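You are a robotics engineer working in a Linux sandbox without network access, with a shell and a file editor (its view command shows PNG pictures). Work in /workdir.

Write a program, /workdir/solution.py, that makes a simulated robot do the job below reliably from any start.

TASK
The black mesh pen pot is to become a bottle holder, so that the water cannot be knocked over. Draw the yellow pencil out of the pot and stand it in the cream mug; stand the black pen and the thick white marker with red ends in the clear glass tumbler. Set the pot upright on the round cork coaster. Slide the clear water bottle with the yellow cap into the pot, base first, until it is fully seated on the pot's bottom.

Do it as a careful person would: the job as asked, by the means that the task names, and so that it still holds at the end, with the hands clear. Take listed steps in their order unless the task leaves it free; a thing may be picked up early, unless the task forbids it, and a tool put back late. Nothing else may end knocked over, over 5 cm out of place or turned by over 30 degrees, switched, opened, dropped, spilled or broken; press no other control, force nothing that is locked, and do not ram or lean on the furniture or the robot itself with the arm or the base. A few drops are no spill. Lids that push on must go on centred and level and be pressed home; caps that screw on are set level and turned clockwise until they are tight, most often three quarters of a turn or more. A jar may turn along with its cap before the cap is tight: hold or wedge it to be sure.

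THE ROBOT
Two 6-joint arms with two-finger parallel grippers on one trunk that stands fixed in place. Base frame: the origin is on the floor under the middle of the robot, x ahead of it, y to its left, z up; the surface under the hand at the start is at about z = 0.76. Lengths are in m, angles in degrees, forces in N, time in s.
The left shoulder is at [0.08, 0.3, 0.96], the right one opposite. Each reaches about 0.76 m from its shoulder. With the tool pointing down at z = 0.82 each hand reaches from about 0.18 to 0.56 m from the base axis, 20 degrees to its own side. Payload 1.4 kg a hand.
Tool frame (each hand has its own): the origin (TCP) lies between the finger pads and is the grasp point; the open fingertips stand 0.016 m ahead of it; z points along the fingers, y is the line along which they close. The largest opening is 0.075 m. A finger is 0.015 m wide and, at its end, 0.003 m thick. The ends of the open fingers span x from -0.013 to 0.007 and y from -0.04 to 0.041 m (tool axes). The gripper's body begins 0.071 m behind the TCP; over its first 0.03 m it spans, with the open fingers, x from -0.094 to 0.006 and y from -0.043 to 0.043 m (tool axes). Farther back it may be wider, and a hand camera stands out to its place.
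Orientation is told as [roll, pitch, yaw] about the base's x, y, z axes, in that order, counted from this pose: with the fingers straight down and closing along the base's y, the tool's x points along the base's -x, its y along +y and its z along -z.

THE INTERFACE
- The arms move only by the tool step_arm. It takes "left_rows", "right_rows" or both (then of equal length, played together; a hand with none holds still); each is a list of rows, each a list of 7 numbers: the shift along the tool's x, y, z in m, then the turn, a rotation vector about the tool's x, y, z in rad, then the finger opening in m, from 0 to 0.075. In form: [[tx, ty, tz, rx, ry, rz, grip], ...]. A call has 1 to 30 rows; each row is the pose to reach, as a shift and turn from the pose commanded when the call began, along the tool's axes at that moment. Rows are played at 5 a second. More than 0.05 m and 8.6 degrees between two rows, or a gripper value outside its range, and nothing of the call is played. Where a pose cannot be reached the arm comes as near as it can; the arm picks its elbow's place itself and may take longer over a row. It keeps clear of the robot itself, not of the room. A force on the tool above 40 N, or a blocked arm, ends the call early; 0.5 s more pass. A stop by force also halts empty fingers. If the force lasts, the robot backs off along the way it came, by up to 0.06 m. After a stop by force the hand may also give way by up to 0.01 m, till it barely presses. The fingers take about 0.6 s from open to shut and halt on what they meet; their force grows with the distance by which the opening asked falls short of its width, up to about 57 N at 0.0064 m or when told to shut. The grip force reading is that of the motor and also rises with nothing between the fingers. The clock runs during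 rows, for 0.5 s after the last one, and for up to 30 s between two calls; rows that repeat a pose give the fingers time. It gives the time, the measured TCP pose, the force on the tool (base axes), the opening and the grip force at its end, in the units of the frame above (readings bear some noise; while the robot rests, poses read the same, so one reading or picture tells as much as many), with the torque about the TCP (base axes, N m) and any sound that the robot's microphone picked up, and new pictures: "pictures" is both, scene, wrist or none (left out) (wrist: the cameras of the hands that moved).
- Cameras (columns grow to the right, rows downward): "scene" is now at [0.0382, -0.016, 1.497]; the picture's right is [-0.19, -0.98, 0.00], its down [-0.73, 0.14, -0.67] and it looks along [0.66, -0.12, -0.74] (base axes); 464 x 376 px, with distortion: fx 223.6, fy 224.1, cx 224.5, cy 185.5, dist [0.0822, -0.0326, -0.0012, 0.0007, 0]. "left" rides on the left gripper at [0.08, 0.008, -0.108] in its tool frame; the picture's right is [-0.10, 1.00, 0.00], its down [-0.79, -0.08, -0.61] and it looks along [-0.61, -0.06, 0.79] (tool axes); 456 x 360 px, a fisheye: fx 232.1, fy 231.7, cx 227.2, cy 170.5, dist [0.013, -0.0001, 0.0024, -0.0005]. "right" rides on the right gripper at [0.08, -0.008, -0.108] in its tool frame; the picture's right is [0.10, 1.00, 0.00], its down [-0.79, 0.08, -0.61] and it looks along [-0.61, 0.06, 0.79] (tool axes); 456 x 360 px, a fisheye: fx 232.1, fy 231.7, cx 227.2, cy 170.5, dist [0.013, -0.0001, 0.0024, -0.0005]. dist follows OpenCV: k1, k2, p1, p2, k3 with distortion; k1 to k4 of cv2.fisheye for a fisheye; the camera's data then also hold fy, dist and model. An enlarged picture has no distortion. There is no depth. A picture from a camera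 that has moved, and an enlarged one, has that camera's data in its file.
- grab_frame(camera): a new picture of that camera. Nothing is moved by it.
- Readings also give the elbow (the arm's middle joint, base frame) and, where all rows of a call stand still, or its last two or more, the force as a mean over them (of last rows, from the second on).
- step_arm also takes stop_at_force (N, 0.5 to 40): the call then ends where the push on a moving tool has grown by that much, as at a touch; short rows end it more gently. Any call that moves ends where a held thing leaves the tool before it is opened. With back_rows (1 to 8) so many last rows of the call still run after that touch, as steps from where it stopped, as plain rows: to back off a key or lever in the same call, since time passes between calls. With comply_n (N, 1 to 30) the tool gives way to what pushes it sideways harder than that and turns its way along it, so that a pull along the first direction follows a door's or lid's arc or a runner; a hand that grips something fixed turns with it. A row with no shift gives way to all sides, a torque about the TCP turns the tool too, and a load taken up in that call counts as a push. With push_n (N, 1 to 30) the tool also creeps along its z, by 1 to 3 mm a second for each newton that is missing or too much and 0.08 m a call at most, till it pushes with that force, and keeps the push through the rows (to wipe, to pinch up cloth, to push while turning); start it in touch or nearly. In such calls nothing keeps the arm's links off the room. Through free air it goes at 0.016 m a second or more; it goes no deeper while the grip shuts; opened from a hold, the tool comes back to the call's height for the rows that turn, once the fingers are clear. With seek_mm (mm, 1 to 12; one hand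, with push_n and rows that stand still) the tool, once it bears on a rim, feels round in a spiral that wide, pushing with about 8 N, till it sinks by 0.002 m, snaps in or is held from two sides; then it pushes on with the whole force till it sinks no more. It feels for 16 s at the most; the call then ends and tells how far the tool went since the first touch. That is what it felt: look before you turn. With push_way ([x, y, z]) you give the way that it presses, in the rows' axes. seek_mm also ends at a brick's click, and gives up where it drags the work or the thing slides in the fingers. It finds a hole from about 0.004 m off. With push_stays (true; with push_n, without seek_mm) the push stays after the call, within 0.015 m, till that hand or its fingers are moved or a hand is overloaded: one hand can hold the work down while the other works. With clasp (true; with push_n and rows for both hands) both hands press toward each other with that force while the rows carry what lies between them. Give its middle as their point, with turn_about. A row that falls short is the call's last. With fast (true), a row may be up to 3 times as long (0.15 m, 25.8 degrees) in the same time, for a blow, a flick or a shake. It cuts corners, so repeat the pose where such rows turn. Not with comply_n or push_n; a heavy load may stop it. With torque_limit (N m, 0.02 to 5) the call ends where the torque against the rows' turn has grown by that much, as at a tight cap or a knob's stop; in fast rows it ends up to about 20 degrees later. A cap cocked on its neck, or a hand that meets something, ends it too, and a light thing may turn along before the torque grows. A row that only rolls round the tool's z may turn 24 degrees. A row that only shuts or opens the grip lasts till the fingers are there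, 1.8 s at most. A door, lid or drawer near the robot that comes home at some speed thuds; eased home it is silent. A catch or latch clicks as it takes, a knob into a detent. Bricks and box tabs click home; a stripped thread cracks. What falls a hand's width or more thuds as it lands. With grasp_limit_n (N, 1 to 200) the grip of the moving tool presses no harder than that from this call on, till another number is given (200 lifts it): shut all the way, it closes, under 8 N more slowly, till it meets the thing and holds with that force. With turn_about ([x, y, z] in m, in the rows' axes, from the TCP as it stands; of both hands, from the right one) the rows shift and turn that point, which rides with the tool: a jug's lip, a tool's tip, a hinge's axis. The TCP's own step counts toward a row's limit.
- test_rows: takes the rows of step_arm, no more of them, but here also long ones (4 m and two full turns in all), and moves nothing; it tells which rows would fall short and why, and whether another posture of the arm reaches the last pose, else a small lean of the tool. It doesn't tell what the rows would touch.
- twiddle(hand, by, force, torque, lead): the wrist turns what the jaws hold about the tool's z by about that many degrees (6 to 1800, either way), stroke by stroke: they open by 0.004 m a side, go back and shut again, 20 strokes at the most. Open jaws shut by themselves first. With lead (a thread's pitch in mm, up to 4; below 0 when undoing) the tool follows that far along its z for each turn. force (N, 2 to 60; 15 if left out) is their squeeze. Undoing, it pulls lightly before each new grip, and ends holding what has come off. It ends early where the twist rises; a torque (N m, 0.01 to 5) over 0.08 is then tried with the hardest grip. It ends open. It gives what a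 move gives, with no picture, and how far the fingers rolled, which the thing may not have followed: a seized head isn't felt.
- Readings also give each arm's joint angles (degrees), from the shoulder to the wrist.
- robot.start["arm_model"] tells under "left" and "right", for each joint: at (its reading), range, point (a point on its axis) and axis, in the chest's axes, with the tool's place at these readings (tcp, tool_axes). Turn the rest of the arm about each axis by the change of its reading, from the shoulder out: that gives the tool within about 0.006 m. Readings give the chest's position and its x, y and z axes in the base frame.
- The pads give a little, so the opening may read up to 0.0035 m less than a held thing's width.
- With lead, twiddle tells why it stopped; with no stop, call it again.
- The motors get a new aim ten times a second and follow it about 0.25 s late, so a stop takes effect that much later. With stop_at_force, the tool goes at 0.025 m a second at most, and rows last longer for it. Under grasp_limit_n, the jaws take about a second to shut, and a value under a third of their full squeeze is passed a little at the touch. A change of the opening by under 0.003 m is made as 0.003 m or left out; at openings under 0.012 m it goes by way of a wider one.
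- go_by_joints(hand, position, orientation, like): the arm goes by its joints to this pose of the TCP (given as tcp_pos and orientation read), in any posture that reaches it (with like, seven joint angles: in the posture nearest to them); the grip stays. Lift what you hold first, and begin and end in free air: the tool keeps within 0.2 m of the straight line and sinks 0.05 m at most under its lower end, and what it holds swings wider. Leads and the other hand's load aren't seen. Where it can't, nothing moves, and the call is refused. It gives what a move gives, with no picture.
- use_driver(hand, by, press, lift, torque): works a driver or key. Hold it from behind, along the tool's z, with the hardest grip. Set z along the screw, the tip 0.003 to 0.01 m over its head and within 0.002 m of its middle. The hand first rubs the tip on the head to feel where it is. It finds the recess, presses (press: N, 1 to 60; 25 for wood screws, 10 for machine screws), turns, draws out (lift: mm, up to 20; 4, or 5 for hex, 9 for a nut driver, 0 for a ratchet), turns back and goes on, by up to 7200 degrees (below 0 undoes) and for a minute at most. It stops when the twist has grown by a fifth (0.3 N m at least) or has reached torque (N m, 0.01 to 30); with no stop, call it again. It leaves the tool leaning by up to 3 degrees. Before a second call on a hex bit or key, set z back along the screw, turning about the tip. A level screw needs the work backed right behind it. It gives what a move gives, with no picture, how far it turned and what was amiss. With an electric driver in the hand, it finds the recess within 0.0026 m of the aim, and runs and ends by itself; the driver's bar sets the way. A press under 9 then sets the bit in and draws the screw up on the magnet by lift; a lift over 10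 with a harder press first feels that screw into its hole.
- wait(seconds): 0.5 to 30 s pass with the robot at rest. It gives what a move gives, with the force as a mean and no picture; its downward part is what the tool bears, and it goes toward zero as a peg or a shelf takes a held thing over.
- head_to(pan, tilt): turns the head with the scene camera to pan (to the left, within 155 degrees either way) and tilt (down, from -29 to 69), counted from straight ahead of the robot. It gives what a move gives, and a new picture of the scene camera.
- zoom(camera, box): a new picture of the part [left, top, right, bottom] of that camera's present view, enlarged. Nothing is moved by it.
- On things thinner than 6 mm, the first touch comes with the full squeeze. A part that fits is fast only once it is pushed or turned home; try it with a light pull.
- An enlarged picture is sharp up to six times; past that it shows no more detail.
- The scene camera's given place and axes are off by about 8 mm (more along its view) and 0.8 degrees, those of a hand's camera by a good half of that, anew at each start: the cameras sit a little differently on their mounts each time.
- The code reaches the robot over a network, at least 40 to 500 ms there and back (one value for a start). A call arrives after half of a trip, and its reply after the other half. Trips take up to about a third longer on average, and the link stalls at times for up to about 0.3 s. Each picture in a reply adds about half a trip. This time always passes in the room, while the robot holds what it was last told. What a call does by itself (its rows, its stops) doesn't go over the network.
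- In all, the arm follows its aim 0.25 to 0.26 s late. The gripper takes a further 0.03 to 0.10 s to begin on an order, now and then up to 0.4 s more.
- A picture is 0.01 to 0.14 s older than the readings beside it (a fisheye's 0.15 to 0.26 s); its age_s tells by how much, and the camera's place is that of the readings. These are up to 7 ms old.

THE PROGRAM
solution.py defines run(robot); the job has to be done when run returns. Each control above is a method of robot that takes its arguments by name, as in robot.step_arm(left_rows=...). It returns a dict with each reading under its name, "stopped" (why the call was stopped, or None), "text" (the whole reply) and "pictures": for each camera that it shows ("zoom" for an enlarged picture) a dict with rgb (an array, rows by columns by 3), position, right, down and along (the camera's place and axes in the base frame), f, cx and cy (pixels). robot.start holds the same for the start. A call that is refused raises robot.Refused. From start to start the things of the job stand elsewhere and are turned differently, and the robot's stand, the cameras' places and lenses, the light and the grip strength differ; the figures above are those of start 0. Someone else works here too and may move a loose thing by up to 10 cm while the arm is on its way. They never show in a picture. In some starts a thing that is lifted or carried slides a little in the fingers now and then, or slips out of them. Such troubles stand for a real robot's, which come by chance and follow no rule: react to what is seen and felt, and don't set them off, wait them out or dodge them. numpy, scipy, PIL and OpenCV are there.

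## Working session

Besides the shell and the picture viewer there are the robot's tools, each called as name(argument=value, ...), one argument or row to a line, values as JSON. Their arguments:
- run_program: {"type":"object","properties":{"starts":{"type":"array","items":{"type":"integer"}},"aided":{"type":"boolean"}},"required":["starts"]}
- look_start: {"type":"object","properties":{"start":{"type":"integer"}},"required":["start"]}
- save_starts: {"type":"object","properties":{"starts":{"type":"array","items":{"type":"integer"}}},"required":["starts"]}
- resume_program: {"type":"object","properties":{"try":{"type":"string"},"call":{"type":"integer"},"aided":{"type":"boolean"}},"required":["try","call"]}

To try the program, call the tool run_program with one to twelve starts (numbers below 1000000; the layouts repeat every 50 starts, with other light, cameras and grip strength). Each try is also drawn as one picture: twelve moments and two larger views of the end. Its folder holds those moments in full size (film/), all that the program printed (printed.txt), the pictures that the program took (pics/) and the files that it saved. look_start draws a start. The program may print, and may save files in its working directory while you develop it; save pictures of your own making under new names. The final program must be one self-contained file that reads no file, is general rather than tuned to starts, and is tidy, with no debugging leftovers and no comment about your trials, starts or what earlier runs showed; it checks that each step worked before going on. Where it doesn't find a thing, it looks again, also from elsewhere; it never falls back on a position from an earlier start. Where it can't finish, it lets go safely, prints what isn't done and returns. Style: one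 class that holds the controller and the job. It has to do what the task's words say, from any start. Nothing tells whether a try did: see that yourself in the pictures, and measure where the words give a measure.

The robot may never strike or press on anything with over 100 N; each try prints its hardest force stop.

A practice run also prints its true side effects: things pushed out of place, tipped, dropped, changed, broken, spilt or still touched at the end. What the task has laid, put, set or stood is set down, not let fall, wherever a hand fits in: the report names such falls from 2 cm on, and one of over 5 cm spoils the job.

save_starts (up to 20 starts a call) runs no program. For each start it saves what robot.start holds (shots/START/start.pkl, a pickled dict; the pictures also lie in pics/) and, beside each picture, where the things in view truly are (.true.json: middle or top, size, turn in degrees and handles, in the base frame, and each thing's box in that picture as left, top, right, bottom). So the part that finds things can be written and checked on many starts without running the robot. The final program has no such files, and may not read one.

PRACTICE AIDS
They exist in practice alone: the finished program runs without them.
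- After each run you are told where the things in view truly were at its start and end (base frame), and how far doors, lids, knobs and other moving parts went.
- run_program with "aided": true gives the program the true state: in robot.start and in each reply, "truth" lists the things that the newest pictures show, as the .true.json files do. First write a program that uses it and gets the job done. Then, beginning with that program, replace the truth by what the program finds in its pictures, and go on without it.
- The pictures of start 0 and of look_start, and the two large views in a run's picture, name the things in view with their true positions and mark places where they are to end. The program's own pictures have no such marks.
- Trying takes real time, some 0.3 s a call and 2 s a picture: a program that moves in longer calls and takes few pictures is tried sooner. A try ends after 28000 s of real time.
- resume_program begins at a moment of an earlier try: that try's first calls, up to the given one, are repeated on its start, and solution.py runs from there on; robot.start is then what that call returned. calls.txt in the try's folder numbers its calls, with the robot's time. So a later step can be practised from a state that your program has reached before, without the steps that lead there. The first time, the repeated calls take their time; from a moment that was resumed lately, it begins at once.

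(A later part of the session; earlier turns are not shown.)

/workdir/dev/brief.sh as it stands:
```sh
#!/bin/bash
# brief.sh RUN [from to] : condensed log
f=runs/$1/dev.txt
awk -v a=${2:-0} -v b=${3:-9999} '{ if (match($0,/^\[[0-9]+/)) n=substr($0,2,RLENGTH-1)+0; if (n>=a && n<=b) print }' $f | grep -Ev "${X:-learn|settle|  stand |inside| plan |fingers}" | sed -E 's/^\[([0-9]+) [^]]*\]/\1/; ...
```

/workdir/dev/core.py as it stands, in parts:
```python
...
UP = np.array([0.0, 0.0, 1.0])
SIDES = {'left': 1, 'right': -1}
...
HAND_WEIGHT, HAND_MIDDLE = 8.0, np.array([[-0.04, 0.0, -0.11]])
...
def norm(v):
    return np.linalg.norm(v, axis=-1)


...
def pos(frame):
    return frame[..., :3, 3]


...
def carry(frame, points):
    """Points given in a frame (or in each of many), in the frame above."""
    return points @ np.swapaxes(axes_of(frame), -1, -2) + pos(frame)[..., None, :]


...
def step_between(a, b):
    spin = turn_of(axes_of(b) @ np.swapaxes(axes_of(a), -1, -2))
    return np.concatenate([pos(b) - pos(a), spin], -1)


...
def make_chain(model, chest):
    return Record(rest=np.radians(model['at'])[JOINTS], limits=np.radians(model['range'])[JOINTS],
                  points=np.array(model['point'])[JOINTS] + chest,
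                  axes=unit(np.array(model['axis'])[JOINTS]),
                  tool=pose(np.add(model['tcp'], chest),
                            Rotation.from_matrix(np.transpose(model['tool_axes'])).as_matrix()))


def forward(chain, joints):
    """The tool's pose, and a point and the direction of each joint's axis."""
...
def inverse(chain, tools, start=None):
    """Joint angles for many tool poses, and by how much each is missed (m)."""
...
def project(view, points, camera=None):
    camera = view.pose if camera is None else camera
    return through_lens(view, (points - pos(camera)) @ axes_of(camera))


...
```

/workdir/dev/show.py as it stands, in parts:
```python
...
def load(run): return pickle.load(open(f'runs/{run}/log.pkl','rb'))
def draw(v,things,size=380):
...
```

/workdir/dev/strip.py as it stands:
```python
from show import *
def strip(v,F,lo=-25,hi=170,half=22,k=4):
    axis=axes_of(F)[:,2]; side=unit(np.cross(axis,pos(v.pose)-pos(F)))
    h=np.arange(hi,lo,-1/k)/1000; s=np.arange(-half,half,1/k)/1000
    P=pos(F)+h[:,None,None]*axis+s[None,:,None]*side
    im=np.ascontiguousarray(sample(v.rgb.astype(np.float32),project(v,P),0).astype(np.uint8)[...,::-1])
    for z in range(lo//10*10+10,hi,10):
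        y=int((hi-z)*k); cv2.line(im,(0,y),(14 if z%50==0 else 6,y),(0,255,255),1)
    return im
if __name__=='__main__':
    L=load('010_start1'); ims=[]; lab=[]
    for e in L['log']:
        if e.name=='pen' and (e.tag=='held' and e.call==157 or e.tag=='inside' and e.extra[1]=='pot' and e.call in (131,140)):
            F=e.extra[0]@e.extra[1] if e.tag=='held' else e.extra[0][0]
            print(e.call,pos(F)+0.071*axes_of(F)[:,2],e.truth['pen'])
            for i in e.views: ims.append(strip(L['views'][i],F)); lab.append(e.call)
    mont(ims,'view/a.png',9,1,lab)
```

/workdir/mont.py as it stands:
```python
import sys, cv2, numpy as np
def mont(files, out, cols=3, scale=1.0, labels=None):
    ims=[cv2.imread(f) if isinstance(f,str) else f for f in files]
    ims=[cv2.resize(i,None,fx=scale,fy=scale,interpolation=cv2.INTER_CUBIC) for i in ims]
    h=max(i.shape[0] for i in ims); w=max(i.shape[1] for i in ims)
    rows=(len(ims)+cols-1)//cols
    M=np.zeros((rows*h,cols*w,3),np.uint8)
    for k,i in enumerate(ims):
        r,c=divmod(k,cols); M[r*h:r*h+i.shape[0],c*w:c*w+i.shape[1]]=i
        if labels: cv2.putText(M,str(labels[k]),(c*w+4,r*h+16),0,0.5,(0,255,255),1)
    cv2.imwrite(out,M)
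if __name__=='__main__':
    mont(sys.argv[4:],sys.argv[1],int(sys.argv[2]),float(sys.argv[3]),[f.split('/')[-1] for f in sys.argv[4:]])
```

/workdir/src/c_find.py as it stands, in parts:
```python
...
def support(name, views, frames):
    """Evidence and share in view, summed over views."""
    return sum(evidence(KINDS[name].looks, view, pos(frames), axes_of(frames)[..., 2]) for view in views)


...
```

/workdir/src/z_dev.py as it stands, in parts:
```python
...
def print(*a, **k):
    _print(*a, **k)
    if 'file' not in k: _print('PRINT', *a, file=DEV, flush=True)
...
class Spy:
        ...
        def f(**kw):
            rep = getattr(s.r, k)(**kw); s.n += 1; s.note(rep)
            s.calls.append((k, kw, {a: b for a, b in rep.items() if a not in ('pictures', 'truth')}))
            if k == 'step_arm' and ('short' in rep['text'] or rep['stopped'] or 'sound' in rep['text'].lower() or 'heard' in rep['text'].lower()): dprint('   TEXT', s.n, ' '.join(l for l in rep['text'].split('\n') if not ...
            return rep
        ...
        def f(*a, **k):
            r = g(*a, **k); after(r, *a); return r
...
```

View /workdir/runs/011_start2/film.png

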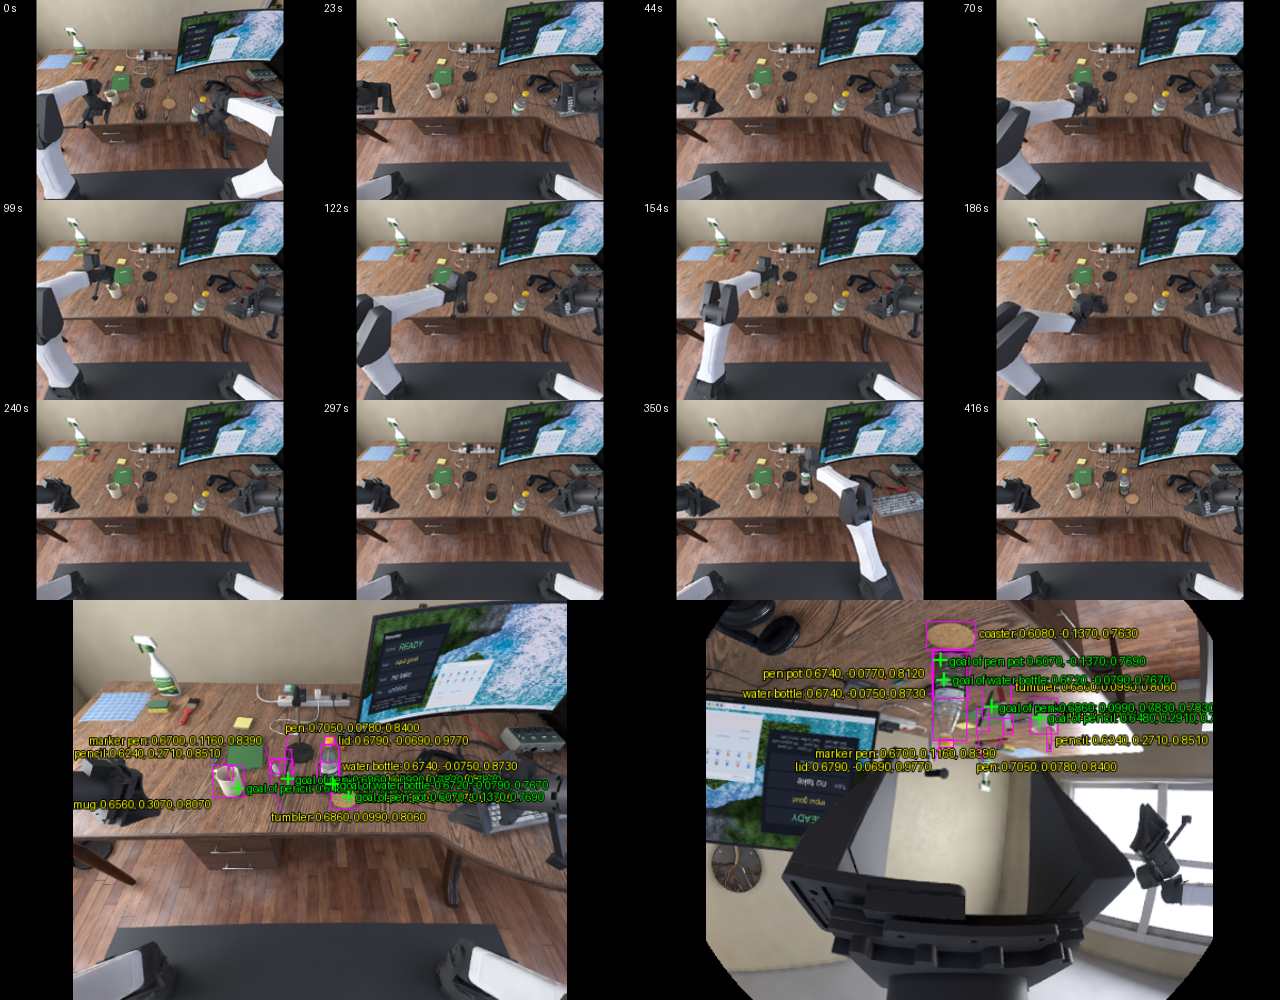

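```bash
cd /workdir; cat > dev/t16.py <<'E'
from show import *
import matplotlib; matplotlib.use('Agg')
E
python3 -c "import matplotlib" 2>&1; cat > dev/t16.py <<'E'
from show import *
import glob
rows=[]
for run in sys.argv[1:]:
    L=load(run); st=L['start']; prev={}
    for h,cmd,rd,J,held,gap,n in L['moves']:
        ch=make_chain(st['arm_model'][h],st['chest position'])
        q=inverse(ch,np.array([cmd,rd]),np.array([J,J]))[0]
        tool,P,A=forward(ch,J)
        tq=(A*np.cross(UP,pos(tool)-P)).sum(-1)      # per N
        th=(A*np.cross(UP,carry(tool,HAND_MIDDLE)-P)).sum(-1)
        if h in prev: rows.append((run,h,held,n,q[0]-q[1],q[1]-prev[h],tq,th))
        prev[h]=q[1]
for r in rows:
    if r[2]=='bottle': print(r[3],np.degrees(r[4]),np.degrees(r[5]),r[6])
for run in sys.argv[1:]:
  for h in SIDES:
    R=[r for r in rows if r[0]==run and r[1]==h and r[2] in(None,'pen','pencil','marker')]
    D=np.degrees([r[4] for r in R]); M=np.degrees([r[5] for r in R]); out=[]
    for j in range(6):
        up=(M[:,j]>0.1)&(M[:,j]<3); dn=(M[:,j]<-0.1)&(M[:,j]>-3)
        out.append('%5.2f/%5.2f(%.2f)'%(np.median(D[up,j]),np.median(D[dn,j]),np.median(np.abs(D[up,j]-np.median(D[up,j])))))
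    print(run,h[0],*out)
E
python3 dev/t16.py 011_start{0,1,2,3}
```

```text
Traceback (most recent call last):
  File "<string>", line 1, in <module>
    import matplotlib
ModuleNotFoundError: No module named 'matplotlib'
234 [ 0.18 -1.79 -0.97 -2.6   0.16  0.09] [-0.02 -2.88 -0.69  7.39  0.01 -0.12] [0.   0.45 0.36 0.19 0.   0.  ]
261 [ 0.15 -1.67 -1.38 -2.59  0.12  0.23] [-0.05 -3.41 -0.59  7.73  0.03  0.07] [0.   0.42 0.35 0.19 0.   0.  ]
251 [-0.06 -1.34 -1.07 -2.36 -0.26 -0.26] [-0.03 -4.54  0.03  9.04  0.02  0.14] [ 0.    0.4   0.34  0.19 -0.01 -0.  ]
253 [ 0.09 -1.17 -1.44 -5.41  0.42  0.14] [ 16.83  19.5  -56.    39.8    7.75   2.94] [ 0.    0.56  0.42  0.18 -0.02  0.  ]
254 [ 0.16 -1.33 -1.73 -5.37  0.41 -0.07] [ 0.07 -0.   -1.48 -4.31  0.39  0.41] [ 0.    0.58  0.44  0.19 -0.01  0.  ]
255 [ 0.1  -1.12 -1.5  -5.26  0.21  0.18] [ 0.01  0.12 -0.71 -0.03  0.01  0.16] [ 0.    0.58  0.44  0.2  -0.01 -0.  ]
256 [ 0.06 -1.21 -1.31 -5.39  0.08  0.32] [ 0.02 -0.02  0.01  0.01  0.01  0.01] [ 0.    0.58  0.44  0.2  -0.01 -0.  ]
257 [ 0.12 -1.28 -1.23 -5.29  0.25  0.45] [-0.1  -0.03  0.09 -0.2  -0.29  0.01] [ 0.    0.58  0.44  0.2  -0.01 -0.  ]
263 [ 0.37 -0.09 -2.09 -2.81  0.51  0.41] [  1.86  16.03 -28.85  16.92   1.34   1.56] [ 0.    0.64  0.44  0.19 -0.02 -0.  ]
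264 [ 0.35 -1.03 -1.23 -4.37  0.39  0.43] [ 0.37  0.94 -1.85  1.01  0.66  0.01] [ 0.    0.64  0.44  0.18 -0.02  0.  ]
265 [ 0.26 -1.52 -0.74 -4.92  0.3   0.36] [ 0.14 -0.16  0.68 -1.45  0.07  0.15] [ 0.    0.64  0.44  0.19 -0.02 -0.  ]
266 [ 0.19 -1.7  -0.36 -5.25  0.26  0.36] [-0.04  0.09 -0.18  0.17 -0.19  0.19] [ 0.    0.64  0.44  0.19 -0.02 -0.  ]
267 [ 0.1  -1.79 -0.21 -5.33  0.16  0.43] [ 0.    0.    0.02 -0.02  0.    0.  ] [ 0.    0.64  0.44  0.19 -0.02 -0.  ]
273 [ 0.33 -1.15 -0.09 -4.28  0.11  0.57] [  0.47   7.64 -15.02   9.26   0.61   0.09] [ 0.    0.66  0.43  0.18 -0.02  0.  ]
274 [ 0.15 -1.83 -0.36 -5.2   0.12  0.25] [ 0.43  0.21  0.17 -0.46  0.12  0.43] [ 0.    0.66  0.43  0.18 -0.02  0.  ]
275 [ 0.1  -2.02 -0.07 -5.81  0.12  0.22] [-0.09  0.02  0.08 -0.76 -0.16  0.07] [ 0.    0.66  0.43  0.18 -0.02 -0.  ]
276 [ 0.02 -1.57 -1.01 -4.62 -0.02  0.3 ] [-0.04 -0.12  0.34 -0.96 -0.01  0.1 ] [ 0.    0.66  0.44  0.19 -0.02 -0.  ]
277 [ 0.03 -1.76 -0.71 -4.72  0.02  0.21] [-0.05 -0.01  0.06 -0.06 -0.06  0.02] [ 0.    0.66  0.44  0.19 -0.02 -0.  ]
283 [-0.22 -1.3  -1.44 -4.21 -0.37 -0.38] [-1.75  1.2  -1.47  1.33 -9.06 -2.46] [ 0.    0.66  0.44  0.19 -0.01 -0.  ]
284 [-0.18 -1.51 -1.05 -4.6  -0.17 -0.1 ] [-0.24  0.78 -1.6   1.17 -0.39 -1.01] [ 0.    0.66  0.44  0.19 -0.01 -0.  ]
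285 [-0.22 -1.5  -1.   -4.68 -0.16 -0.06] [ 0.02  0.08 -0.22  0.15  0.1   0.06] [ 0.    0.66  0.44  0.19 -0.01 -0.  ]
286 [-0.25 -1.67 -0.67 -4.73 -0.04  0.02] [ 0.    0.22 -0.42  0.09 -0.09 -0.02] [ 0.    0.67  0.44  0.19 -0.01 -0.  ]
287 [-0.29 -1.8  -0.49 -4.79 -0.13  0.01] [ 0.02 -0.1   0.26 -0.14  0.2   0.06] [ 0.    0.67  0.44  0.19 -0.01 -0.  ]
288 [-0.01 -0.93 -0.27 -3.41  0.12 -0.01] [ -0.13   0.26  18.82 -21.56  -0.12   0.07] [ 0.    0.67  0.44  0.19 -0.01 -0.  ]
289 [ 0.05 -0.48 -1.13 -1.81  0.49 -0.12] [ 0.16 -0.09  0.13 -0.02 -0.01 -0.11] [ 0.    0.67  0.44  0.19 -0.01 -0.  ]
290 [ 0.05 -0.71 -1.25 -1.97  0.23 -0.21] [ 0.09  0.71 -0.81  1.8   0.61 -0.04] [ 0.    0.66  0.43  0.19 -0.01 -0.  ]
291 [ 0.06 -0.92 -1.09 -2.27 -0.   -0.37] [ 0.01  0.14 -0.48  0.55  0.09  0.04] [ 0.    0.66  0.43  0.19 -0.01 -0.  ]
292 [ 0.18 -1.1  -0.91 -2.99  0.06 -0.04] [-0.1  -0.   -0.13  0.53 -0.29 -0.48] [ 0.    0.66  0.43  0.19 -0.01 -0.  ]
293 [ 0.12 -0.44 -0.41 -3.95 -0.09 -0.09] [ 0.07  0.07  0.65 -0.91  0.17  0.06] [ 0.    0.66  0.43  0.19 -0.01 -0.  ]
294 [ 0.07 -0.5  -0.28 -1.49 -0.17 -0.07] [ 0.05  0.06 -0.13 -2.46  0.08 -0.02] [ 0.    0.67  0.44  0.19 -0.01 -0.  ]
011_start0 l  0.16/-0.11(0.05)  0.61/-0.25(0.20)  0.08/-0.42(0.20)  0.13/-0.16(0.27)  0.18/-0.14(0.04)  0.24/-0.05(0.08)
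011_start0 r  0.19/-0.06(0.06)  0.50/ 0.01(0.23)  0.14/-0.31(0.14)  0.16/-0.43(0.11)  0.23/-0.19(0.12)  0.09/-0.07(0.11)
011_start1 l  0.19/-0.12(0.16)  0.30/-0.45(0.18)  0.26/-0.16(0.16)  0.11/-0.36(0.14)  0.17/-0.18(0.31)  0.16/-0.18(0.16)
011_start1 r  0.21/-0.17(0.08)  0.56/-1.35(0.16)  0.34/-0.33(0.28)  0.27/-0.48(0.47)  0.10/-0.32(0.18)  0.18/-0.20(0.14)
011_start2 l -0.06/-0.12(0.02)  0.57/-0.39(0.10)  0.27/-0.28(0.19) -0.01/-0.30(0.47)  0.02/-0.13(0.06) -0.03/-0.10(0.15)
011_start2 r  0.13/-0.21(0.03)  0.35/-0.46(0.12)  0.26/-0.20(0.14) -0.09/-0.23(0.15)  0.19/-0.36(0.18) -0.12/-0.27(0.08)
011_start3 l  0.16/-0.13(0.08)  0.57/-0.45(0.10)  0.20/-0.45(0.13)  0.09/-0.13(0.15)  0.25/-0.06(0.12)  0.23/-0.11(0.05)
011_start3 r  0.16/-0.16(0.12)  0.44/-0.11(0.08)  0.23/-0.47(0.24)  0.51/-0.06(0.06) -0.04/-0.13(0.03)  0.17/ 0.24(0.18)
```

```bash
cd /workdir; X="learn|settle|  stand (stand|mug|bottle|tumbler)|inside.* q 0.[0-7]" dev/brief.sh 011_start1 120 278 | grep -v "stand coaster.*q 1.6"; echo; X="learn|settle|  stand (stand|mug|bottle|tumbler)|inside.* q 0.[0-7]" dev/brief.sh 011_start3 30 85
```

```text
126 stand pot [465.4 81.2 0. ] tilt 0 q 1.48 1
130 inside pencil mug [495.9 342. 10.3] tilt 36 q 2.28 3
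130 inside marker tumbler [655.9 128.7 14.9] tilt 16 q 2.18 3
130 inside pen pot [464.7 101.3 2.9] tilt 6 q 1.54 3
130 inside pen mug [488.9 343.4 10.4] tilt 37 q 0.88 3
130 STOCK [{'pen': 'tumbler'}, {'pot': 'coaster'}, {'bottle': 'pot'}]
130 plan pen left cost 16.7 [462.8 114.4 883.2] az -27 dip 30
130 plan pen right cost 40.2 [463.9 110.7 883.6] az 55 dip 17
130 PICK pen left
132 fingers left 0.023 gap 0.0242
139 stand pot [465.4 81.2 0. ] tilt 0 q 1.54 3
139 inside pen pot [464.8 100.2 2.8] tilt 6 q 1.76 3
139 plan pen left cost 16.6 [460.9 114.1 883. ] az -35 dip 28
146 fingers left 0.0 gap 0.009
147 LIFTED gap 0.009
148 plan place ('left', 'tumbler') [680.7 156. 897.9] az -30 dip 35
156 inside marker tumbler [655.5 128.4 14.9] tilt 16 q 2.27 3
156 held pen q 2.20 change [-6. -1.1 -3.7 0.1 -0.5 -0.4] [668.3 143.7 117.6] tilt 9
156 centre [676.2 152.3 187.6] true [674. 152. 182.] z [0.871, 1.013]
156 plan place ('left', 'tumbler') [681. 154.7 890.8] az -30 dip 35
165 fingers left 0.023 gap 0.0229
174 stand pot [465. 82.5 0. ] tilt 0 q 1.53 1
178 inside pencil mug [495.4 342.6 9.8] tilt 36 q 2.07 3
178 inside marker tumbler [655.6 128.6 14.5] tilt 15 q 2.19 3
178 inside pen mug [493.7 312.6 11.4] tilt 35 q 0.84 3
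178 inside pen tumbler [690. 127.3 13.8] tilt 37 q 1.06 3
178 STOCK [{'pot': 'coaster'}, {'bottle': 'pot'}]
178 plan pot left cost 1.0 [445.1 51.3 853.7] az -32 dip 45
178 plan pot right cost 1.0 [488.5 54. 853.7] az 40 dip 45
178 PICK pot right
180 fingers right 0.024999999999999998 gap 0.0248
187 stand pot [465. 82.3 0. ] tilt 0 q 1.62 3
187 plan pot right cost 1.0 [488.6 53.8 853.7] az 40 dip 45
191 fingers right 0.0 gap 0.0053
192 LIFTED gap 0.0053
193 plan place ('right', 'coaster') [630.5 -53.4 860.1] az 32 dip 45
203 stand coaster [609. -21.7 0. ] tilt 0 q 0.99 3
203 held pot q 1.93 change [-3.8 2.1 1.8 -0.5 -0.6 0.7] [609.8 -17.7 27.3] tilt 1
203 centre [609.9 -18.5 76.3] true [609. -19. 77.] z [0.785, 0.888]
203 plan place ('right', 'coaster') [627.8 -54.6 859.3] az 31 dip 45
211 fingers right 0.024999999999999998 gap 0.0254
220 stand coaster [522.5 369.6 0. ] tilt 0 q 0.91 1
220 stand pot [614.1 -20.8 0. ] tilt 0 q 1.72 1
224 inside pencil mug [495.3 343. 9.8] tilt 36 q 2.37 3
224 inside marker tumbler [655.3 128.9 14.6] tilt 16 q 2.20 3
224 inside pen mug [493.5 312.2 10.4] tilt 35 q 1.26 3
224 inside pen tumbler [690.1 127. 13.8] tilt 37 q 1.23 3
224 STOCK [{'pen': 'tumbler'}, {'pot': 'coaster'}, {'bottle': 'pot'}]
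224 plan pen left cost 27.9 [422.9 323.3 868.1] az -41 dip 4
224 plan pen right cost 49.6 [421.8 314.8 868.1] az 61 dip -1
224 PICK pen left
226 fingers left 0.023 gap 0.0229
233 inside pencil mug [496.4 341.4 10.2] tilt 36 q 1.88 3
PRINT Setback: the pen is not where it was.
241 stand coaster [522.5 369.6 0. ] tilt 0 q 0.91 1
241 stand pot [614.2 -20.8 0. ] tilt 0 q 1.72 1
245 inside pencil mug [495.5 342.5 9.8] tilt 36 q 2.39 3
245 inside marker tumbler [655.5 129. 14.5] tilt 15 q 2.17 3
245 inside pen mug [492.9 311.2 10.7] tilt 35 q 1.24 3
245 inside pen tumbler [690.2 127.3 13.5] tilt 37 q 1.16 3
245 STOCK [{'pen': 'tumbler'}, {'pot': 'coaster'}, {'bottle': 'pot'}]
245 plan pen left cost 27.3 [422.8 322.2 868.8] az -41 dip 4
245 plan pen right cost 49.2 [421.8 313.7 868.8] az 61 dip -0
245 PICK pen left
247 fingers left 0.023 gap 0.0229
254 inside pencil mug [496.9 341.7 10.1] tilt 36 q 1.91 3
PRINT Setback: the pen is not where it was.
262 stand coaster [1020.2 372.6 0. ] tilt 0 q 1.42 1
262 stand pot [614.2 -21.2 0. ] tilt 0 q 1.73 1
266 inside pencil mug [495.7 342.3 10.3] tilt 36 q 2.20 3
266 inside marker tumbler [655.1 128.9 14.6] tilt 15 q 2.20 3
266 inside pen mug [494.3 313.9 10.8] tilt 35 q 1.01 3
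266 inside pen tumbler [690.3 127.1 13.5] tilt 37 q 1.16 3
266 STOCK [{'pot': 'coaster'}, {'bottle': 'pot'}]
266 plan pot left cost 100001.0 [594.3 -52.4 853.7] az -32 dip 45
266 plan pot right cost 100001.0 [629. -55.1 853.7] az 24 dip 45
PRINT Setback: no way to move the pot.
274 stand coaster [521.7 370. 0. ] tilt 0 q 0.91 1
274 stand pot [614.2 -20.8 0. ] tilt 0 q 1.72 1
278 inside pencil mug [495.6 342.7 10.1] tilt 36 q 2.32 3
278 inside marker tumbler [655.8 129. 14.3] tilt 16 q 2.20 3
278 inside pen tumbler [690.7 127.3 13. ] tilt 37 q 1.19 3
278 STOCK [{'pot': 'coaster'}, {'bottle': 'pot'}]
PRINT Setback: the coaster was not found.
278 END

33 stand coaster [ 551.1 -170.9 0. ] tilt 0 q 1.68 1
33 stand pot [404.2 -25. 0. ] tilt 0 q 1.39 1
37 inside pencil pot [415. -41.3 3.7] tilt 8 q 3.47 3
37 inside marker pot [413.9 -10.7 3.7] tilt 0 q 2.20 3
37 inside pen pot [418.6 -21.9 2.4] tilt 9 q 1.54 3
37 STOCK [{'pencil': 'mug'}, {'pen': 'tumbler', 'marker': 'tumbler'}, {'pot': 'coaster'}, {'bottle': 'pot'}]
37 plan pencil left cost 1.1 [426.7 -53.8 906.7] az -30 dip 50
37 plan pencil right cost 1.2 [426.7 -56.9 906.4] az 39 dip 43
37 PICK pencil left
39 fingers left 0.03 gap 0.0299
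45 stand pot [404.5 -25.8 0. ] tilt 0 q 1.47 3
45 inside pencil pot [416.1 -40.6 2.9] tilt 8 q 3.69 3
45 inside marker pot [412.5 -11. 4.8] tilt 1 q 2.31 3
45 inside pen pot [417.3 -25.7 3.5] tilt 8 q 1.81 3
45 plan pencil left cost 2.4 [428.2 -52. 906. ] az -93 dip 48
51 stand pot [405.4 -25.2 0. ] tilt 0 q 1.28 3
51 inside pencil pot [417.8 -40.9 3.4] tilt 7 q 3.51 3
51 inside marker pot [412.8 -10.9 4.4] tilt 1 q 2.32 3
51 inside pen pot [422.1 -27.6 3.5] tilt 8 q 1.59 3
51 plan pencil left cost 1.4 [426.9 -54.3 906.5] az -20 dip 49
57 stand pot [404.8 -26. 0. ] tilt 0 q 1.29 3
57 inside pencil pot [415.9 -40.8 3. ] tilt 8 q 3.57 3
57 inside marker pot [413.4 -9.7 4.4] tilt 0 q 2.19 3
57 inside pen pot [410.8 -38.2 3.8] tilt 13 q 1.31 3
57 plan pencil left cost 1.8 [428.3 -52.4 906. ] az -76 dip 49
63 stand pot [405.9 -25. 0. ] tilt 0 q 1.24 3
63 inside pencil pot [416. -41.8 3.4] tilt 8 q 3.59 3
63 inside marker pot [412.4 -10.9 4.4] tilt 0 q 2.35 3
63 inside pen pot [417.9 -26.2 3.4] tilt 10 q 1.73 3
63 plan pencil left cost 1.5 [426.4 -54.5 906.5] az -21 dip 49
PRINT Setback: the pencil does not stay in place.
71 stand coaster [ 551.3 -170.8 0. ] tilt 0 q 1.68 1
71 stand pot [404.2 -25. 0. ] tilt 0 q 1.38 1
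75 inside pencil pot [415. -40.9 3.6] tilt 8 q 3.47 3
75 inside marker pot [413.8 -10.6 4.1] tilt 0 q 2.21 3
75 inside pen pot [418.9 -21.8 2.2] tilt 9 q 1.52 3
75 STOCK [{'pencil': 'mug'}, {'pen': 'tumbler', 'marker': 'tumbler'}, {'pot': 'coaster'}, {'bottle': 'pot'}]
75 plan pencil left cost 1.1 [426.7 -53.8 906.6] az -30 dip 50
75 plan pencil right cost 1.2 [426.7 -57. 906.2] az 39 dip 43
75 PICK pencil left
77 fingers left 0.03 gap 0.0299
83 stand pot [404.6 -25.4 0. ] tilt 0 q 1.53 3
83 inside pencil pot [416.4 -40.7 3.3] tilt 8 q 3.70 3
83 inside marker pot [412.8 -10.4 4.3] tilt 1 q 2.30 3
83 inside pen pot [417.9 -25.4 3. ] tilt 7 q 1.71 3
83 plan pencil left cost 2.1 [428. -52.2 906.4] az -84 dip 48
```

```bash
cd /workdir; cat > dev/t17.py <<'E'
from show import *
from strip import strip
def crop(v,p,r=0.13,size=380,things={}):
    u=project(v,p); h=v.focal[0]*r/norm(p-pos(v.pose)); k=size/(2*h)
    w=Record(**vars(v)); M=np.array([[k,0,size/2-k*u[0]],[0,k,size/2-k*u[1]]])
    w.rgb=cv2.warpAffine(v.rgb,M,(size,size),flags=cv2.INTER_CUBIC); w.hidden=None if v.hidden is None else cv2.warpAffine(v.hidden.astype(np.uint8),M,(size,size))>0
    w.focal=v.focal*k; w.centre=v.centre*k+M[:,2]
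    return draw(w,things,size)
if __name__=='__main__':
    L=load('011_start1'); ims=[]
    for e in L['log']:
        if e.call==224 and e.name=='pen' and e.extra[1]!='pot':
            for i in e.views: ims.append(crop(L['views'][i],pos(e.things[e.extra[1]])+0.06*UP,0.1,380,{'pen':e.extra[0][0]})); print(support('pen',[L['views'][i]],e.extra[0][0][None]).T)
            ims.append(crop(L['views'][e.views[len(ims)//4]],pos(e.things['pot'])+0.04*UP,0.1))
    mont(ims,'view/a.png',4,1)
E
python3 dev/t17.py
```

```text
[[0.11 1.  ]]
[[0.51 0.66]]
[[-0.08  1.  ]]
[[0.37 1.  ]]
[[0.31 1.  ]]
[[0.48 1.  ]]
```

View /workdir/view/a.png

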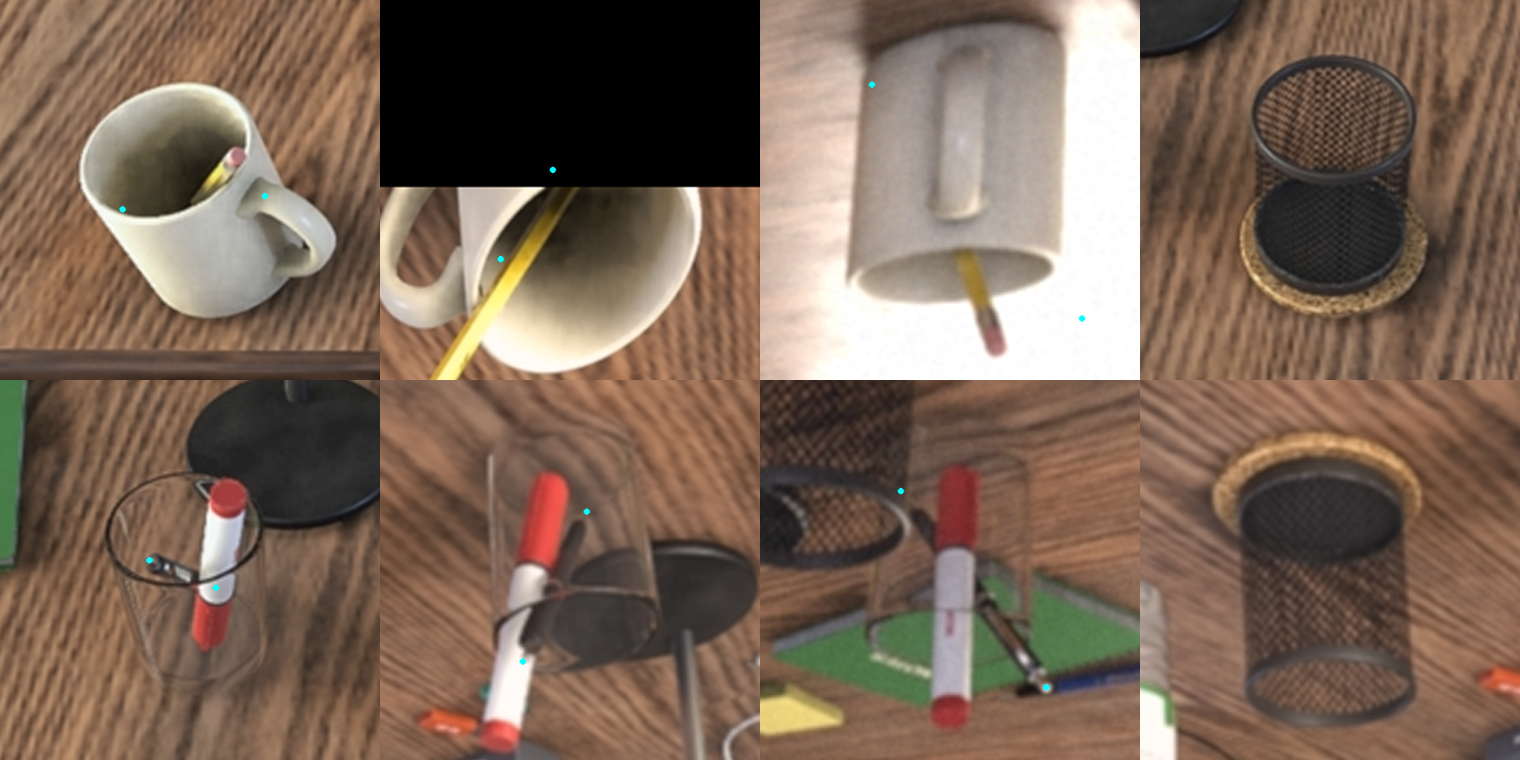

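```bash
cd /workdir; X="learn|  stand (stand|mug|bottle|tumbler)|inside" dev/brief.sh 011_start0 176 220; sed -i "s/if r\[2\]=='bottle'/if r[2]=='pot' and r[0]==sys.argv[1]/; /^for run in sys.argv\[1:\]:$/,\$!b" dev/t16.py; python3 dev/t16.py 011_start0 | head -14; python3 - <<'E'
import sys; sys.path.insert(0,'/workdir/dev')
from show import *
L=load('011_start0')
for i,(k,kw,r) in enumerate(L['calls']):
    if 186<=i+1<=208 and k=='step_arm': print(i+1,r['right_tcp_pos'],r['right_finger_gap'],r['right_grip_force'],r['right_wrist_force'])
print(L['calls'][235][2]['text'])
print(L['calls'][235][2].keys())
E
```

```text
177 fingers right 0.024999999999999998 gap 0.0251
178 settle [ 0.1 -2.2 1. -0.1 -0. 0. ] lead [-0. 0. -0. -0. 0. 0.]
183 stand pot [449.3 57.2 0. ] tilt 0 q 1.53 3
183 plan pot right cost 1.0 [421.6 81.7 853.7] az 48 dip 45
185 settle [ 0.6 -0.9 0.3 0.1 0.1 -0.2] lead [ 0.8 2.6 -1. 0.2 -0.3 -0.1]
186 settle [-0.1 -0.9 0.2 -0. 0.2 -0.2] lead [ 0.8 2.6 -1. 0.2 -0.3 -0.1]
187 fingers right 0.0 gap 0.0057
188 LIFTED gap 0.0057
189 plan place ('right', 'coaster') [615.3 -0. 861.9] az 48 dip 44
190 settle [-2.1 0.8 -0.4 -0.2 0.6 -0.5] lead [ 0.4 1.3 -0.5 0.1 -0.1 -0.1]
195 stand coaster [639.1 -25.8 0. ] tilt 0 q 1.11 3
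195 held pot q 1.86 change [-3.7 -2.4 2.8 0.6 -0.8 -1. ] [636.2 -24.6 25.7] tilt 1
195 centre [636. -23.9 74.7] true [638. -28. 75.] z [0.785, 0.885]
195 plan place ('right', 'coaster') [611.1 -1.6 861.9] az 49 dip 45
200 settle [ 0.1 -0.5 0.8 0.2 -0.1 -0. ] lead [ 5.4 1. 12.4 0.8 -1.8 0.4]
205 settle [-0.7 0.7 -0.1 -0.2 0. 0.3] lead [ 3.7 1.7 3.1 0.4 -1.1 0.2]
207 fingers right 0.024999999999999998 gap 0.0246
216 stand coaster [639.2 -26.7 0. ] tilt 0 q 0.93 1
216 stand pot [648.9 -25.9 6. ] tilt 0 q 1.47 1
220 STOCK [{'bottle': 'pot'}]
220 plan bottle left cost 10.0 [ 527.3 -264.5 876. ] az -48 dip 20
220 plan bottle right cost 10.0 [ 528.3 -261.8 876. ] az 8 dip 20
220 PICK bottle right
188 [ 0.18 -1.3  -0.62 -0.72  0.16 -0.03] [-0.02 -0.6  -1.91  5.42 -0.01 -0.01] [ 0.    0.5   0.35  0.12 -0.    0.  ]
190 [-0.11 -0.05  0.69 -1.43 -0.26 -0.37] [-20.08  28.94 -57.87  28.73 -13.96 -13.98] [0.   0.61 0.37 0.12 0.02 0.  ]
196 [-0.29 -0.54  0.5  -1.81 -0.51  0.  ] [-0.19  1.16 -0.15  0.4  -0.38  0.24] [ 0.    0.61  0.37  0.12  0.02 -0.  ]
197 [-0.18 -0.91 -0.14 -1.11 -0.34 -0.16] [-0.43 -0.1   0.79 -1.65 -0.72 -0.01] [ 0.    0.61  0.37  0.12  0.03 -0.  ]
198 [-0.17 -0.7  -0.62 -0.76 -0.41 -0.32] [ 0.01 -0.55 -0.06  0.04  0.11  0.01] [ 0.    0.61  0.37  0.12  0.02 -0.  ]
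199 [-0.18 -0.68 -0.29 -0.9  -0.26 -0.42] [ 0.03  0.03 -0.74  0.45 -0.2  -0.06] [ 0.    0.61  0.37  0.12  0.03 -0.  ]
200 [-0.08 -0.35 -0.94 -0.46 -0.09 -0.45] [-0.11 -0.33  0.87 -0.52 -0.07 -0.08] [ 0.    0.61  0.37  0.12  0.03 -0.  ]
201 [-0.09 -0.07 -1.02 -0.44 -0.06 -0.44] [ 0.01 -0.39  1.46 -1.28 -0.02 -0.01] [ 0.    0.61  0.38  0.12  0.03 -0.  ]
202 [-0.    0.26 -1.21 -0.29  0.13 -0.47] [-0.02  0.19 -0.42  0.23 -0.01 -0.01] [ 0.    0.61  0.38  0.12  0.03 -0.  ]
203 [-0.03  0.6  -1.5  -0.15 -0.03 -0.47] [ 0.11  0.03  0.01  0.06  0.35 -0.02] [ 0.    0.61  0.38  0.12  0.02 -0.  ]
204 [ 0.02 -0.27  0.72 -1.63  0.02 -0.13] [-0.05  1.25 -2.56  1.68 -0.14 -0.36] [ 0.    0.61  0.37  0.12  0.02 -0.  ]
205 [-0.1  -0.29  0.71 -1.77 -0.    0.05] [ 0.15 -0.59  1.67 -0.98  0.03  0.09] [ 0.    0.61  0.37  0.12  0.02 -0.  ]
206 [-0.01 -0.04  0.92 -2.13 -0.01  0.08] [-0.08 -0.2   2.2  -2.11  0.01 -0.03] [ 0.    0.61  0.37  0.12  0.02 -0.  ]
207 [ 0.    0.17  0.2  -0.74 -0.01  0.  ] [-0.02 -0.21  0.72 -1.38  0.    0.08] [0.   0.62 0.38 0.12 0.02 0.  ]
186 [0.4302, 0.0717, 0.8455] 0.0251 0.1 [-2.5, -4.3, 0.9]
187 [0.4326, 0.0744, 0.8474] 0.0057 23.4 [-1.5, -2.4, 0.5]
188 [0.4272, 0.0688, 0.8524] 0.0057 23.8 [1.3, 2.1, -4.7]
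189 [0.4272, 0.0689, 0.8523] 0.0057 24.1 [1.4, 1.8, -3.4]
190 [0.6196, -0.0053, 0.8784] 0.0057 23.9 [7.0, 3.2, 1.3]
196 [0.6174, -0.0073, 0.8663] 0.0057 24.1 [-1.2, -0.3, -0.7]
197 [0.6216, -0.0083, 0.866] 0.0057 24.0 [-11.5, -3.1, -3.2]
198 [0.6226, -0.0081, 0.8722] 0.0057 24.1 [-2.9, -0.3, -2.2]
199 [0.623, -0.007, 0.8758] 0.0057 24.1 [-1.4, -0.1, -1.8]
200 [0.6229, -0.0082, 0.8748] 0.0057 23.9 [-6.0, -1.2, -1.3]
201 [0.6229, -0.008, 0.8722] 0.0057 24.2 [3.5, 0.5, -0.6]
202 [0.6233, -0.008, 0.8724] 0.0057 24.3 [6.4, 2.9, -0.5]
203 [0.623, -0.0079, 0.8717] 0.0057 24.2 [-1.6, -1.6, -1.4]
204 [0.6241, -0.0079, 0.8715] 0.0057 24.1 [2.7, 2.0, -0.5]
205 [0.6221, -0.007, 0.869] 0.0057 24.4 [4.9, 2.0, -0.2]
206 [0.6226, -0.0078, 0.8613] 0.0057 24.2 [-0.9, -0.8, -0.2]
207 [0.6251, -0.0068, 0.8618] 0.0246 0.1 [1.3, 0.0, 0.5]
208 [0.6097, -0.0227, 0.9103] 0.0246 0.0 [4.9, 2.6, -0.7]
t: 422.2
left_tcp_pos: [0.3238, 0.3164, 1.0909]
left_orientation: [0.7, -46.5, -38.6]
left_wrist_force: [0.4, -0.2, 0.6]
left_ft_torque: [0.02, 0.0, 0.03]
left_finger_gap: 0.023
left_grip_force: 0.1
left_joint angles: [-20.4, -19.1, 0.0, 101.4, 68.5, 52.0, -48.4]
left_elbow: [-0.0021, 0.2771, 1.2092]
right_tcp_pos: [0.464, -0.2831, 0.9561]
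right_orientation: [-3.2, -60.0, 21.5]
right_wrist_force: [-1.4, -0.1, -0.1]
right_ft_torque: [0.03, -0.01, -0.07]
right_finger_gap: 0.0
right_grip_force: 2.0
right_joint angles: [-3.7, -5.1, 0.0, 133.8, -7.0, 71.5, -13.0]
right_elbow: [0.0573, -0.2999, 1.223]
right joints allow a turn about the tool's z of: [130.0, -100.0]
chest position: [0.0002, 0.0001, 0.9601]
chest axes: [[1.0, 0.0, 0.0], [0.0, 1.0, 0.0], [0.0, 0.0, 1.0]]
head pan, tilt: [0.0, 52.0]
stopped in row 4 (right hand): the held thing left the tool; the commanded pose is now the measured one
dict_keys(['stopped', 'text', 't', 'left_tcp_pos', 'left_orientation', 'left_wrist_force', 'left_ft_torque', 'left_finger_gap', 'left_grip_force', 'left_joint angles', 'left_elbow', 'right_tcp_pos', 'right_orientation', 'right_wrist_force', 'right_ft_torque', 'right_finger_gap', 'right_grip_force', 'right_joint angles', 'right_elbow', "right joints allow a turn about the tool's z of", 'chest position', 'chest axes', 'head pan, tilt', 'stopped in row 4 (right hand)'])
```

```bash
cd /workdir; cat > dev/t18.py <<'E'
from show import *
KP=np.array([80,80,80,10,10,10.])
def table(run):
    L=load(run); st=L['start']; out=[]
    for h,cmd,rd,J,held,gap,n in L['moves']:
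        ch=make_chain(st['arm_model'][h],st['chest position']); r=L['calls'][n-1][2]
        q=inverse(ch,np.array([cmd,rd]),np.array([J,J]))[0]
        tool,P,A=forward(ch,J)
        tau=np.cross(A,pos(tool)-P)@r[h+'_wrist_force']+A@r[h+'_ft_torque']
        out.append(Record(h=h,n=n,held=held,J=J,q=q[1],dq=q[0]-q[1],tau=tau,e=step_between(rd,cmd),lever=(A*np.cross(UP,pos(tool)-P)).sum(-1),fk=step_between(tool,rd)))
    return out
if __name__=='__main__':
    for r in table(sys.argv[1]):
        if int(sys.argv[2])<=r.n<=int(sys.argv[3]): print(r.n,r.h[0],np.degrees(r.J[1:4]),np.degrees(r.q[1:4]),np.degrees(r.dq[:4]),np.degrees(-r.tau/KP)[:4],r.e[:3]*1000)
E
python3 dev/t18.py 011_start0 176 208;  python3 dev/t18.py 011_start0 38 56
```

```text
176 l [-17.5  99.4  70.1] [-17.58  99.49  70.08] [ 0.2  -0.1  -0.22  0.18] [ 0.11 -0.16 -0.28 -0.74] [-0.47 -0.62  1.16]
177 r [-17.6 103.3  67.6] [-17.62 103.35  67.59] [ 0.27 -0.18 -0.07 -0.26] [ 0.06 -0.16 -0.61 -2.69] [0.43 0.2  0.96]
178 r [25.6 97.9 14.5] [25.59 98.04 14.36] [ 0.2   0.47 -0.27 -0.33] [ 0.33 -0.47 -1.15 -5.96] [ 0.57  2.38 -1.51]
184 r [29.2 97.8 11.3] [29.14 97.94 11.19] [ 0.27  0.61 -0.24 -0.87] [ 0.23 -0.35 -1.08 -5.8 ] [ 1.69  3.38 -1.81]
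185 r [29.6 97.6 10.6] [29.58 97.73 10.56] [ 0.35  0.57 -0.21 -0.78] [ 0.59 -0.02 -0.71 -4.26] [ 0.83  3.65 -1.82]
186 r [35.9 96.4  5.7] [35.83 96.51  5.62] [ 0.27  0.65 -0.34 -0.83] [ 0.44 -0.13 -0.97 -5.56] [ 1.53  3.66 -1.75]
187 r [36.  96.4  4.8] [35.91 96.42  4.72] [ 0.2   0.57 -0.25  0.06] [ 0.22 -0.05 -0.53 -2.97] [-0.87  0.96 -3.65]
188 r [35.4 94.4 10.2] [35.32 94.5  10.14] [ 0.18 -1.3  -0.62 -0.72] [-0.19 -1.48 -0.59 -0.16] [ 5.    6.73 16.86]
189 l [-24.2 109.8  60.8] [-24.29 109.94  60.64] [-0.18 -0.25  0.19 -0.14] [0.28 0.23 0.98 4.59] [-0.42 -0.47  0.75]
190 r [64.4 36.4 38.9] [64.25 36.63 38.88] [-0.11 -0.05  0.69 -1.43] [0.25 0.91 1.32 9.24] [ 3.01  0.58 -0.77]
196 r [65.5 36.2 39.4] [65.41 36.48 39.28] [-0.29 -0.54  0.5  -1.81] [-0.12 -0.42 -0.39 -2.18] [5.89 0.8  6.51]
197 r [65.5 36.9 37.8] [65.31 37.27 37.63] [-0.18 -0.91 -0.14 -1.11] [ -1.16  -2.17  -2.54 -16.09] [ 5.86  1.35 13.16]
198 r [64.8 37.1 37.8] [64.76 37.21 37.67] [-0.17 -0.7  -0.62 -0.76] [-0.49 -1.15 -1.   -4.92] [ 5.74  1.6  13.45]
199 r [65.1 35.8 38.5] [64.79 36.47 38.12] [-0.18 -0.68 -0.29 -0.9 ] [-0.23 -0.86 -0.66 -2.76] [ 5.45  0.78 11.34]
200 r [64.7 36.8 38. ] [64.46 37.34 37.6 ] [-0.08 -0.35 -0.94 -0.46] [-0.71 -0.91 -1.17 -7.84] [ 5.39  1.38 10.96]
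201 r [64.3 38.2 36.7] [64.07 38.8  36.33] [-0.09 -0.07 -1.02 -0.44] [ 0.55 -0.1   0.28  3.19] [5.39 1.2  8.53]
202 r [64.5 37.9 36.8] [64.26 38.38 36.56] [-0.    0.26 -1.21 -0.29] [0.17 0.15 0.8  7.4 ] [4.9  1.43 5.75]
203 r [64.5 38.1 36.7] [64.29 38.39 36.62] [-0.03  0.6  -1.5  -0.15] [ 0.3  -0.78 -0.72 -3.78] [4.79 1.55 3.72]
204 r [65.6 35.8 38.3] [65.54 35.83 38.3 ] [ 0.02 -0.27  0.72 -1.63] [-0.21 -0.05  0.29  3.25] [3.51 1.68 1.76]
205 r [65.2 37.  37.5] [64.95 37.5  37.32] [-0.1  -0.29  0.71 -1.77] [0.19 0.25 0.7  6.09] [4.45 0.91 2.36]
206 r [64.8 39.6 35.1] [64.74 39.7  35.21] [-0.01 -0.04  0.92 -2.13] [ 0.1  -0.21 -0.26 -1.8 ] [ 3.95  1.77 -1.  ]
207 r [64.7 40.1 34.1] [64.54 40.42 33.83] [ 0.    0.17  0.2  -0.74] [0.27 0.24 0.25 1.27] [ 1.45  0.77 -1.5 ]
208 r [56.  45.6 37.5] [55.93 45.68 37.52] [-0.27 -0.72 -0.41  0.93] [-0.01 -0.07  0.62  6.3 ] [-0.37 -2.41  8.3 ]
38 l [-18.5 100.3  69.3] [-18.5  100.36  69.39] [ 0.09  0.59 -0.92  0.82] [ 0.09 -0.3  -0.65 -2.33] [0.21 0.17 1.31]
39 r [-18.  103.4  67.1] [-17.97 103.34  67.25] [-0.14  0.07  0.03  0.33] [-0.15  0.04  0.38  2.19] [-0.96  0.16 -0.63]
40 r [  8.6 117.5   0.9] [  8.48 117.61   0.91] [ 0.08  0.52 -0.48 -0.66] [ 0.16 -0.39 -1.16 -5.58] [2.82 3.24 1.26]
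41 r [  9.1 116.7   0.6] [  9.03 116.74   0.64] [ 0.13  0.27  0.02 -0.74] [ 0.4  -0.05 -0.41 -2.25] [ 0.81  2.38 -0.06]
47 r [ 13.2 116.5  -3.5] [ 13.15 116.7   -3.65] [ 0.19  0.35  0.06 -0.5 ] [ 0.23  0.5   0.02 -0.8 ] [ 0.32  1.22 -1.71]
48 r [ 13.2 116.8  -4. ] [ 13.15 116.95  -4.21] [0.29 0.31 0.18 0.03] [0.03 0.24 0.08 0.05] [-1.59 -0.04 -3.83]
49 r [ 13.2 116.8  -3.9] [ 13.16 116.9   -3.96] [0.33 0.28 0.41 0.21] [0.17 0.32 0.26 0.99] [-3.   -0.96 -5.58]
50 r [ 13.2 117.2  -3.7] [ 13.09 117.24  -3.64] [0.32 0.32 0.28 0.11] [-0.24  0.33  0.63  2.7 ] [-2.6  -0.05 -4.69]
51 r [ 19.9 116.9  -8.9] [ 19.91 116.93  -8.85] [ 0.2   0.48 -0.3  -0.77] [ 0.21 -0.13 -0.76 -3.77] [2.11 2.96 0.31]
52 r [ 20.  116.5  -9.9] [ 19.92 116.61  -9.95] [ 0.1   0.5  -0.42 -0.38] [ 0.2  -0.23 -0.65 -3.04] [ 1.72  2.44 -0.21]
53 r [ 20.1 116.2  -9.8] [ 20.01 116.29  -9.91] [ 0.12  0.41 -0.09 -0.42] [ 0.02  0.05 -0.43 -2.09] [ 0.62  1.34 -1.51]
54 r [ 12.7 100.2  14.3] [ 12.68 100.22  14.39] [ 0.15 -0.67 -0.49  0.16] [ 0.12 -0.88 -0.7  -1.71] [0.14 1.2  8.64]
55 l [-18.6 100.4  68.8] [-18.68 100.4   68.86] [ 0.09 -0.2   0.13 -0.07] [0.25 0.11 0.84 5.14] [-0.54 -0.67  0.18]
56 r [40.6 59.6 25.6] [40.4  59.93 25.38] [ 0.23  0.61 -0.28 -0.13] [ 0.38 -0.68 -1.46 -9.14] [-0.14  2.18 -3.8 ]
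```

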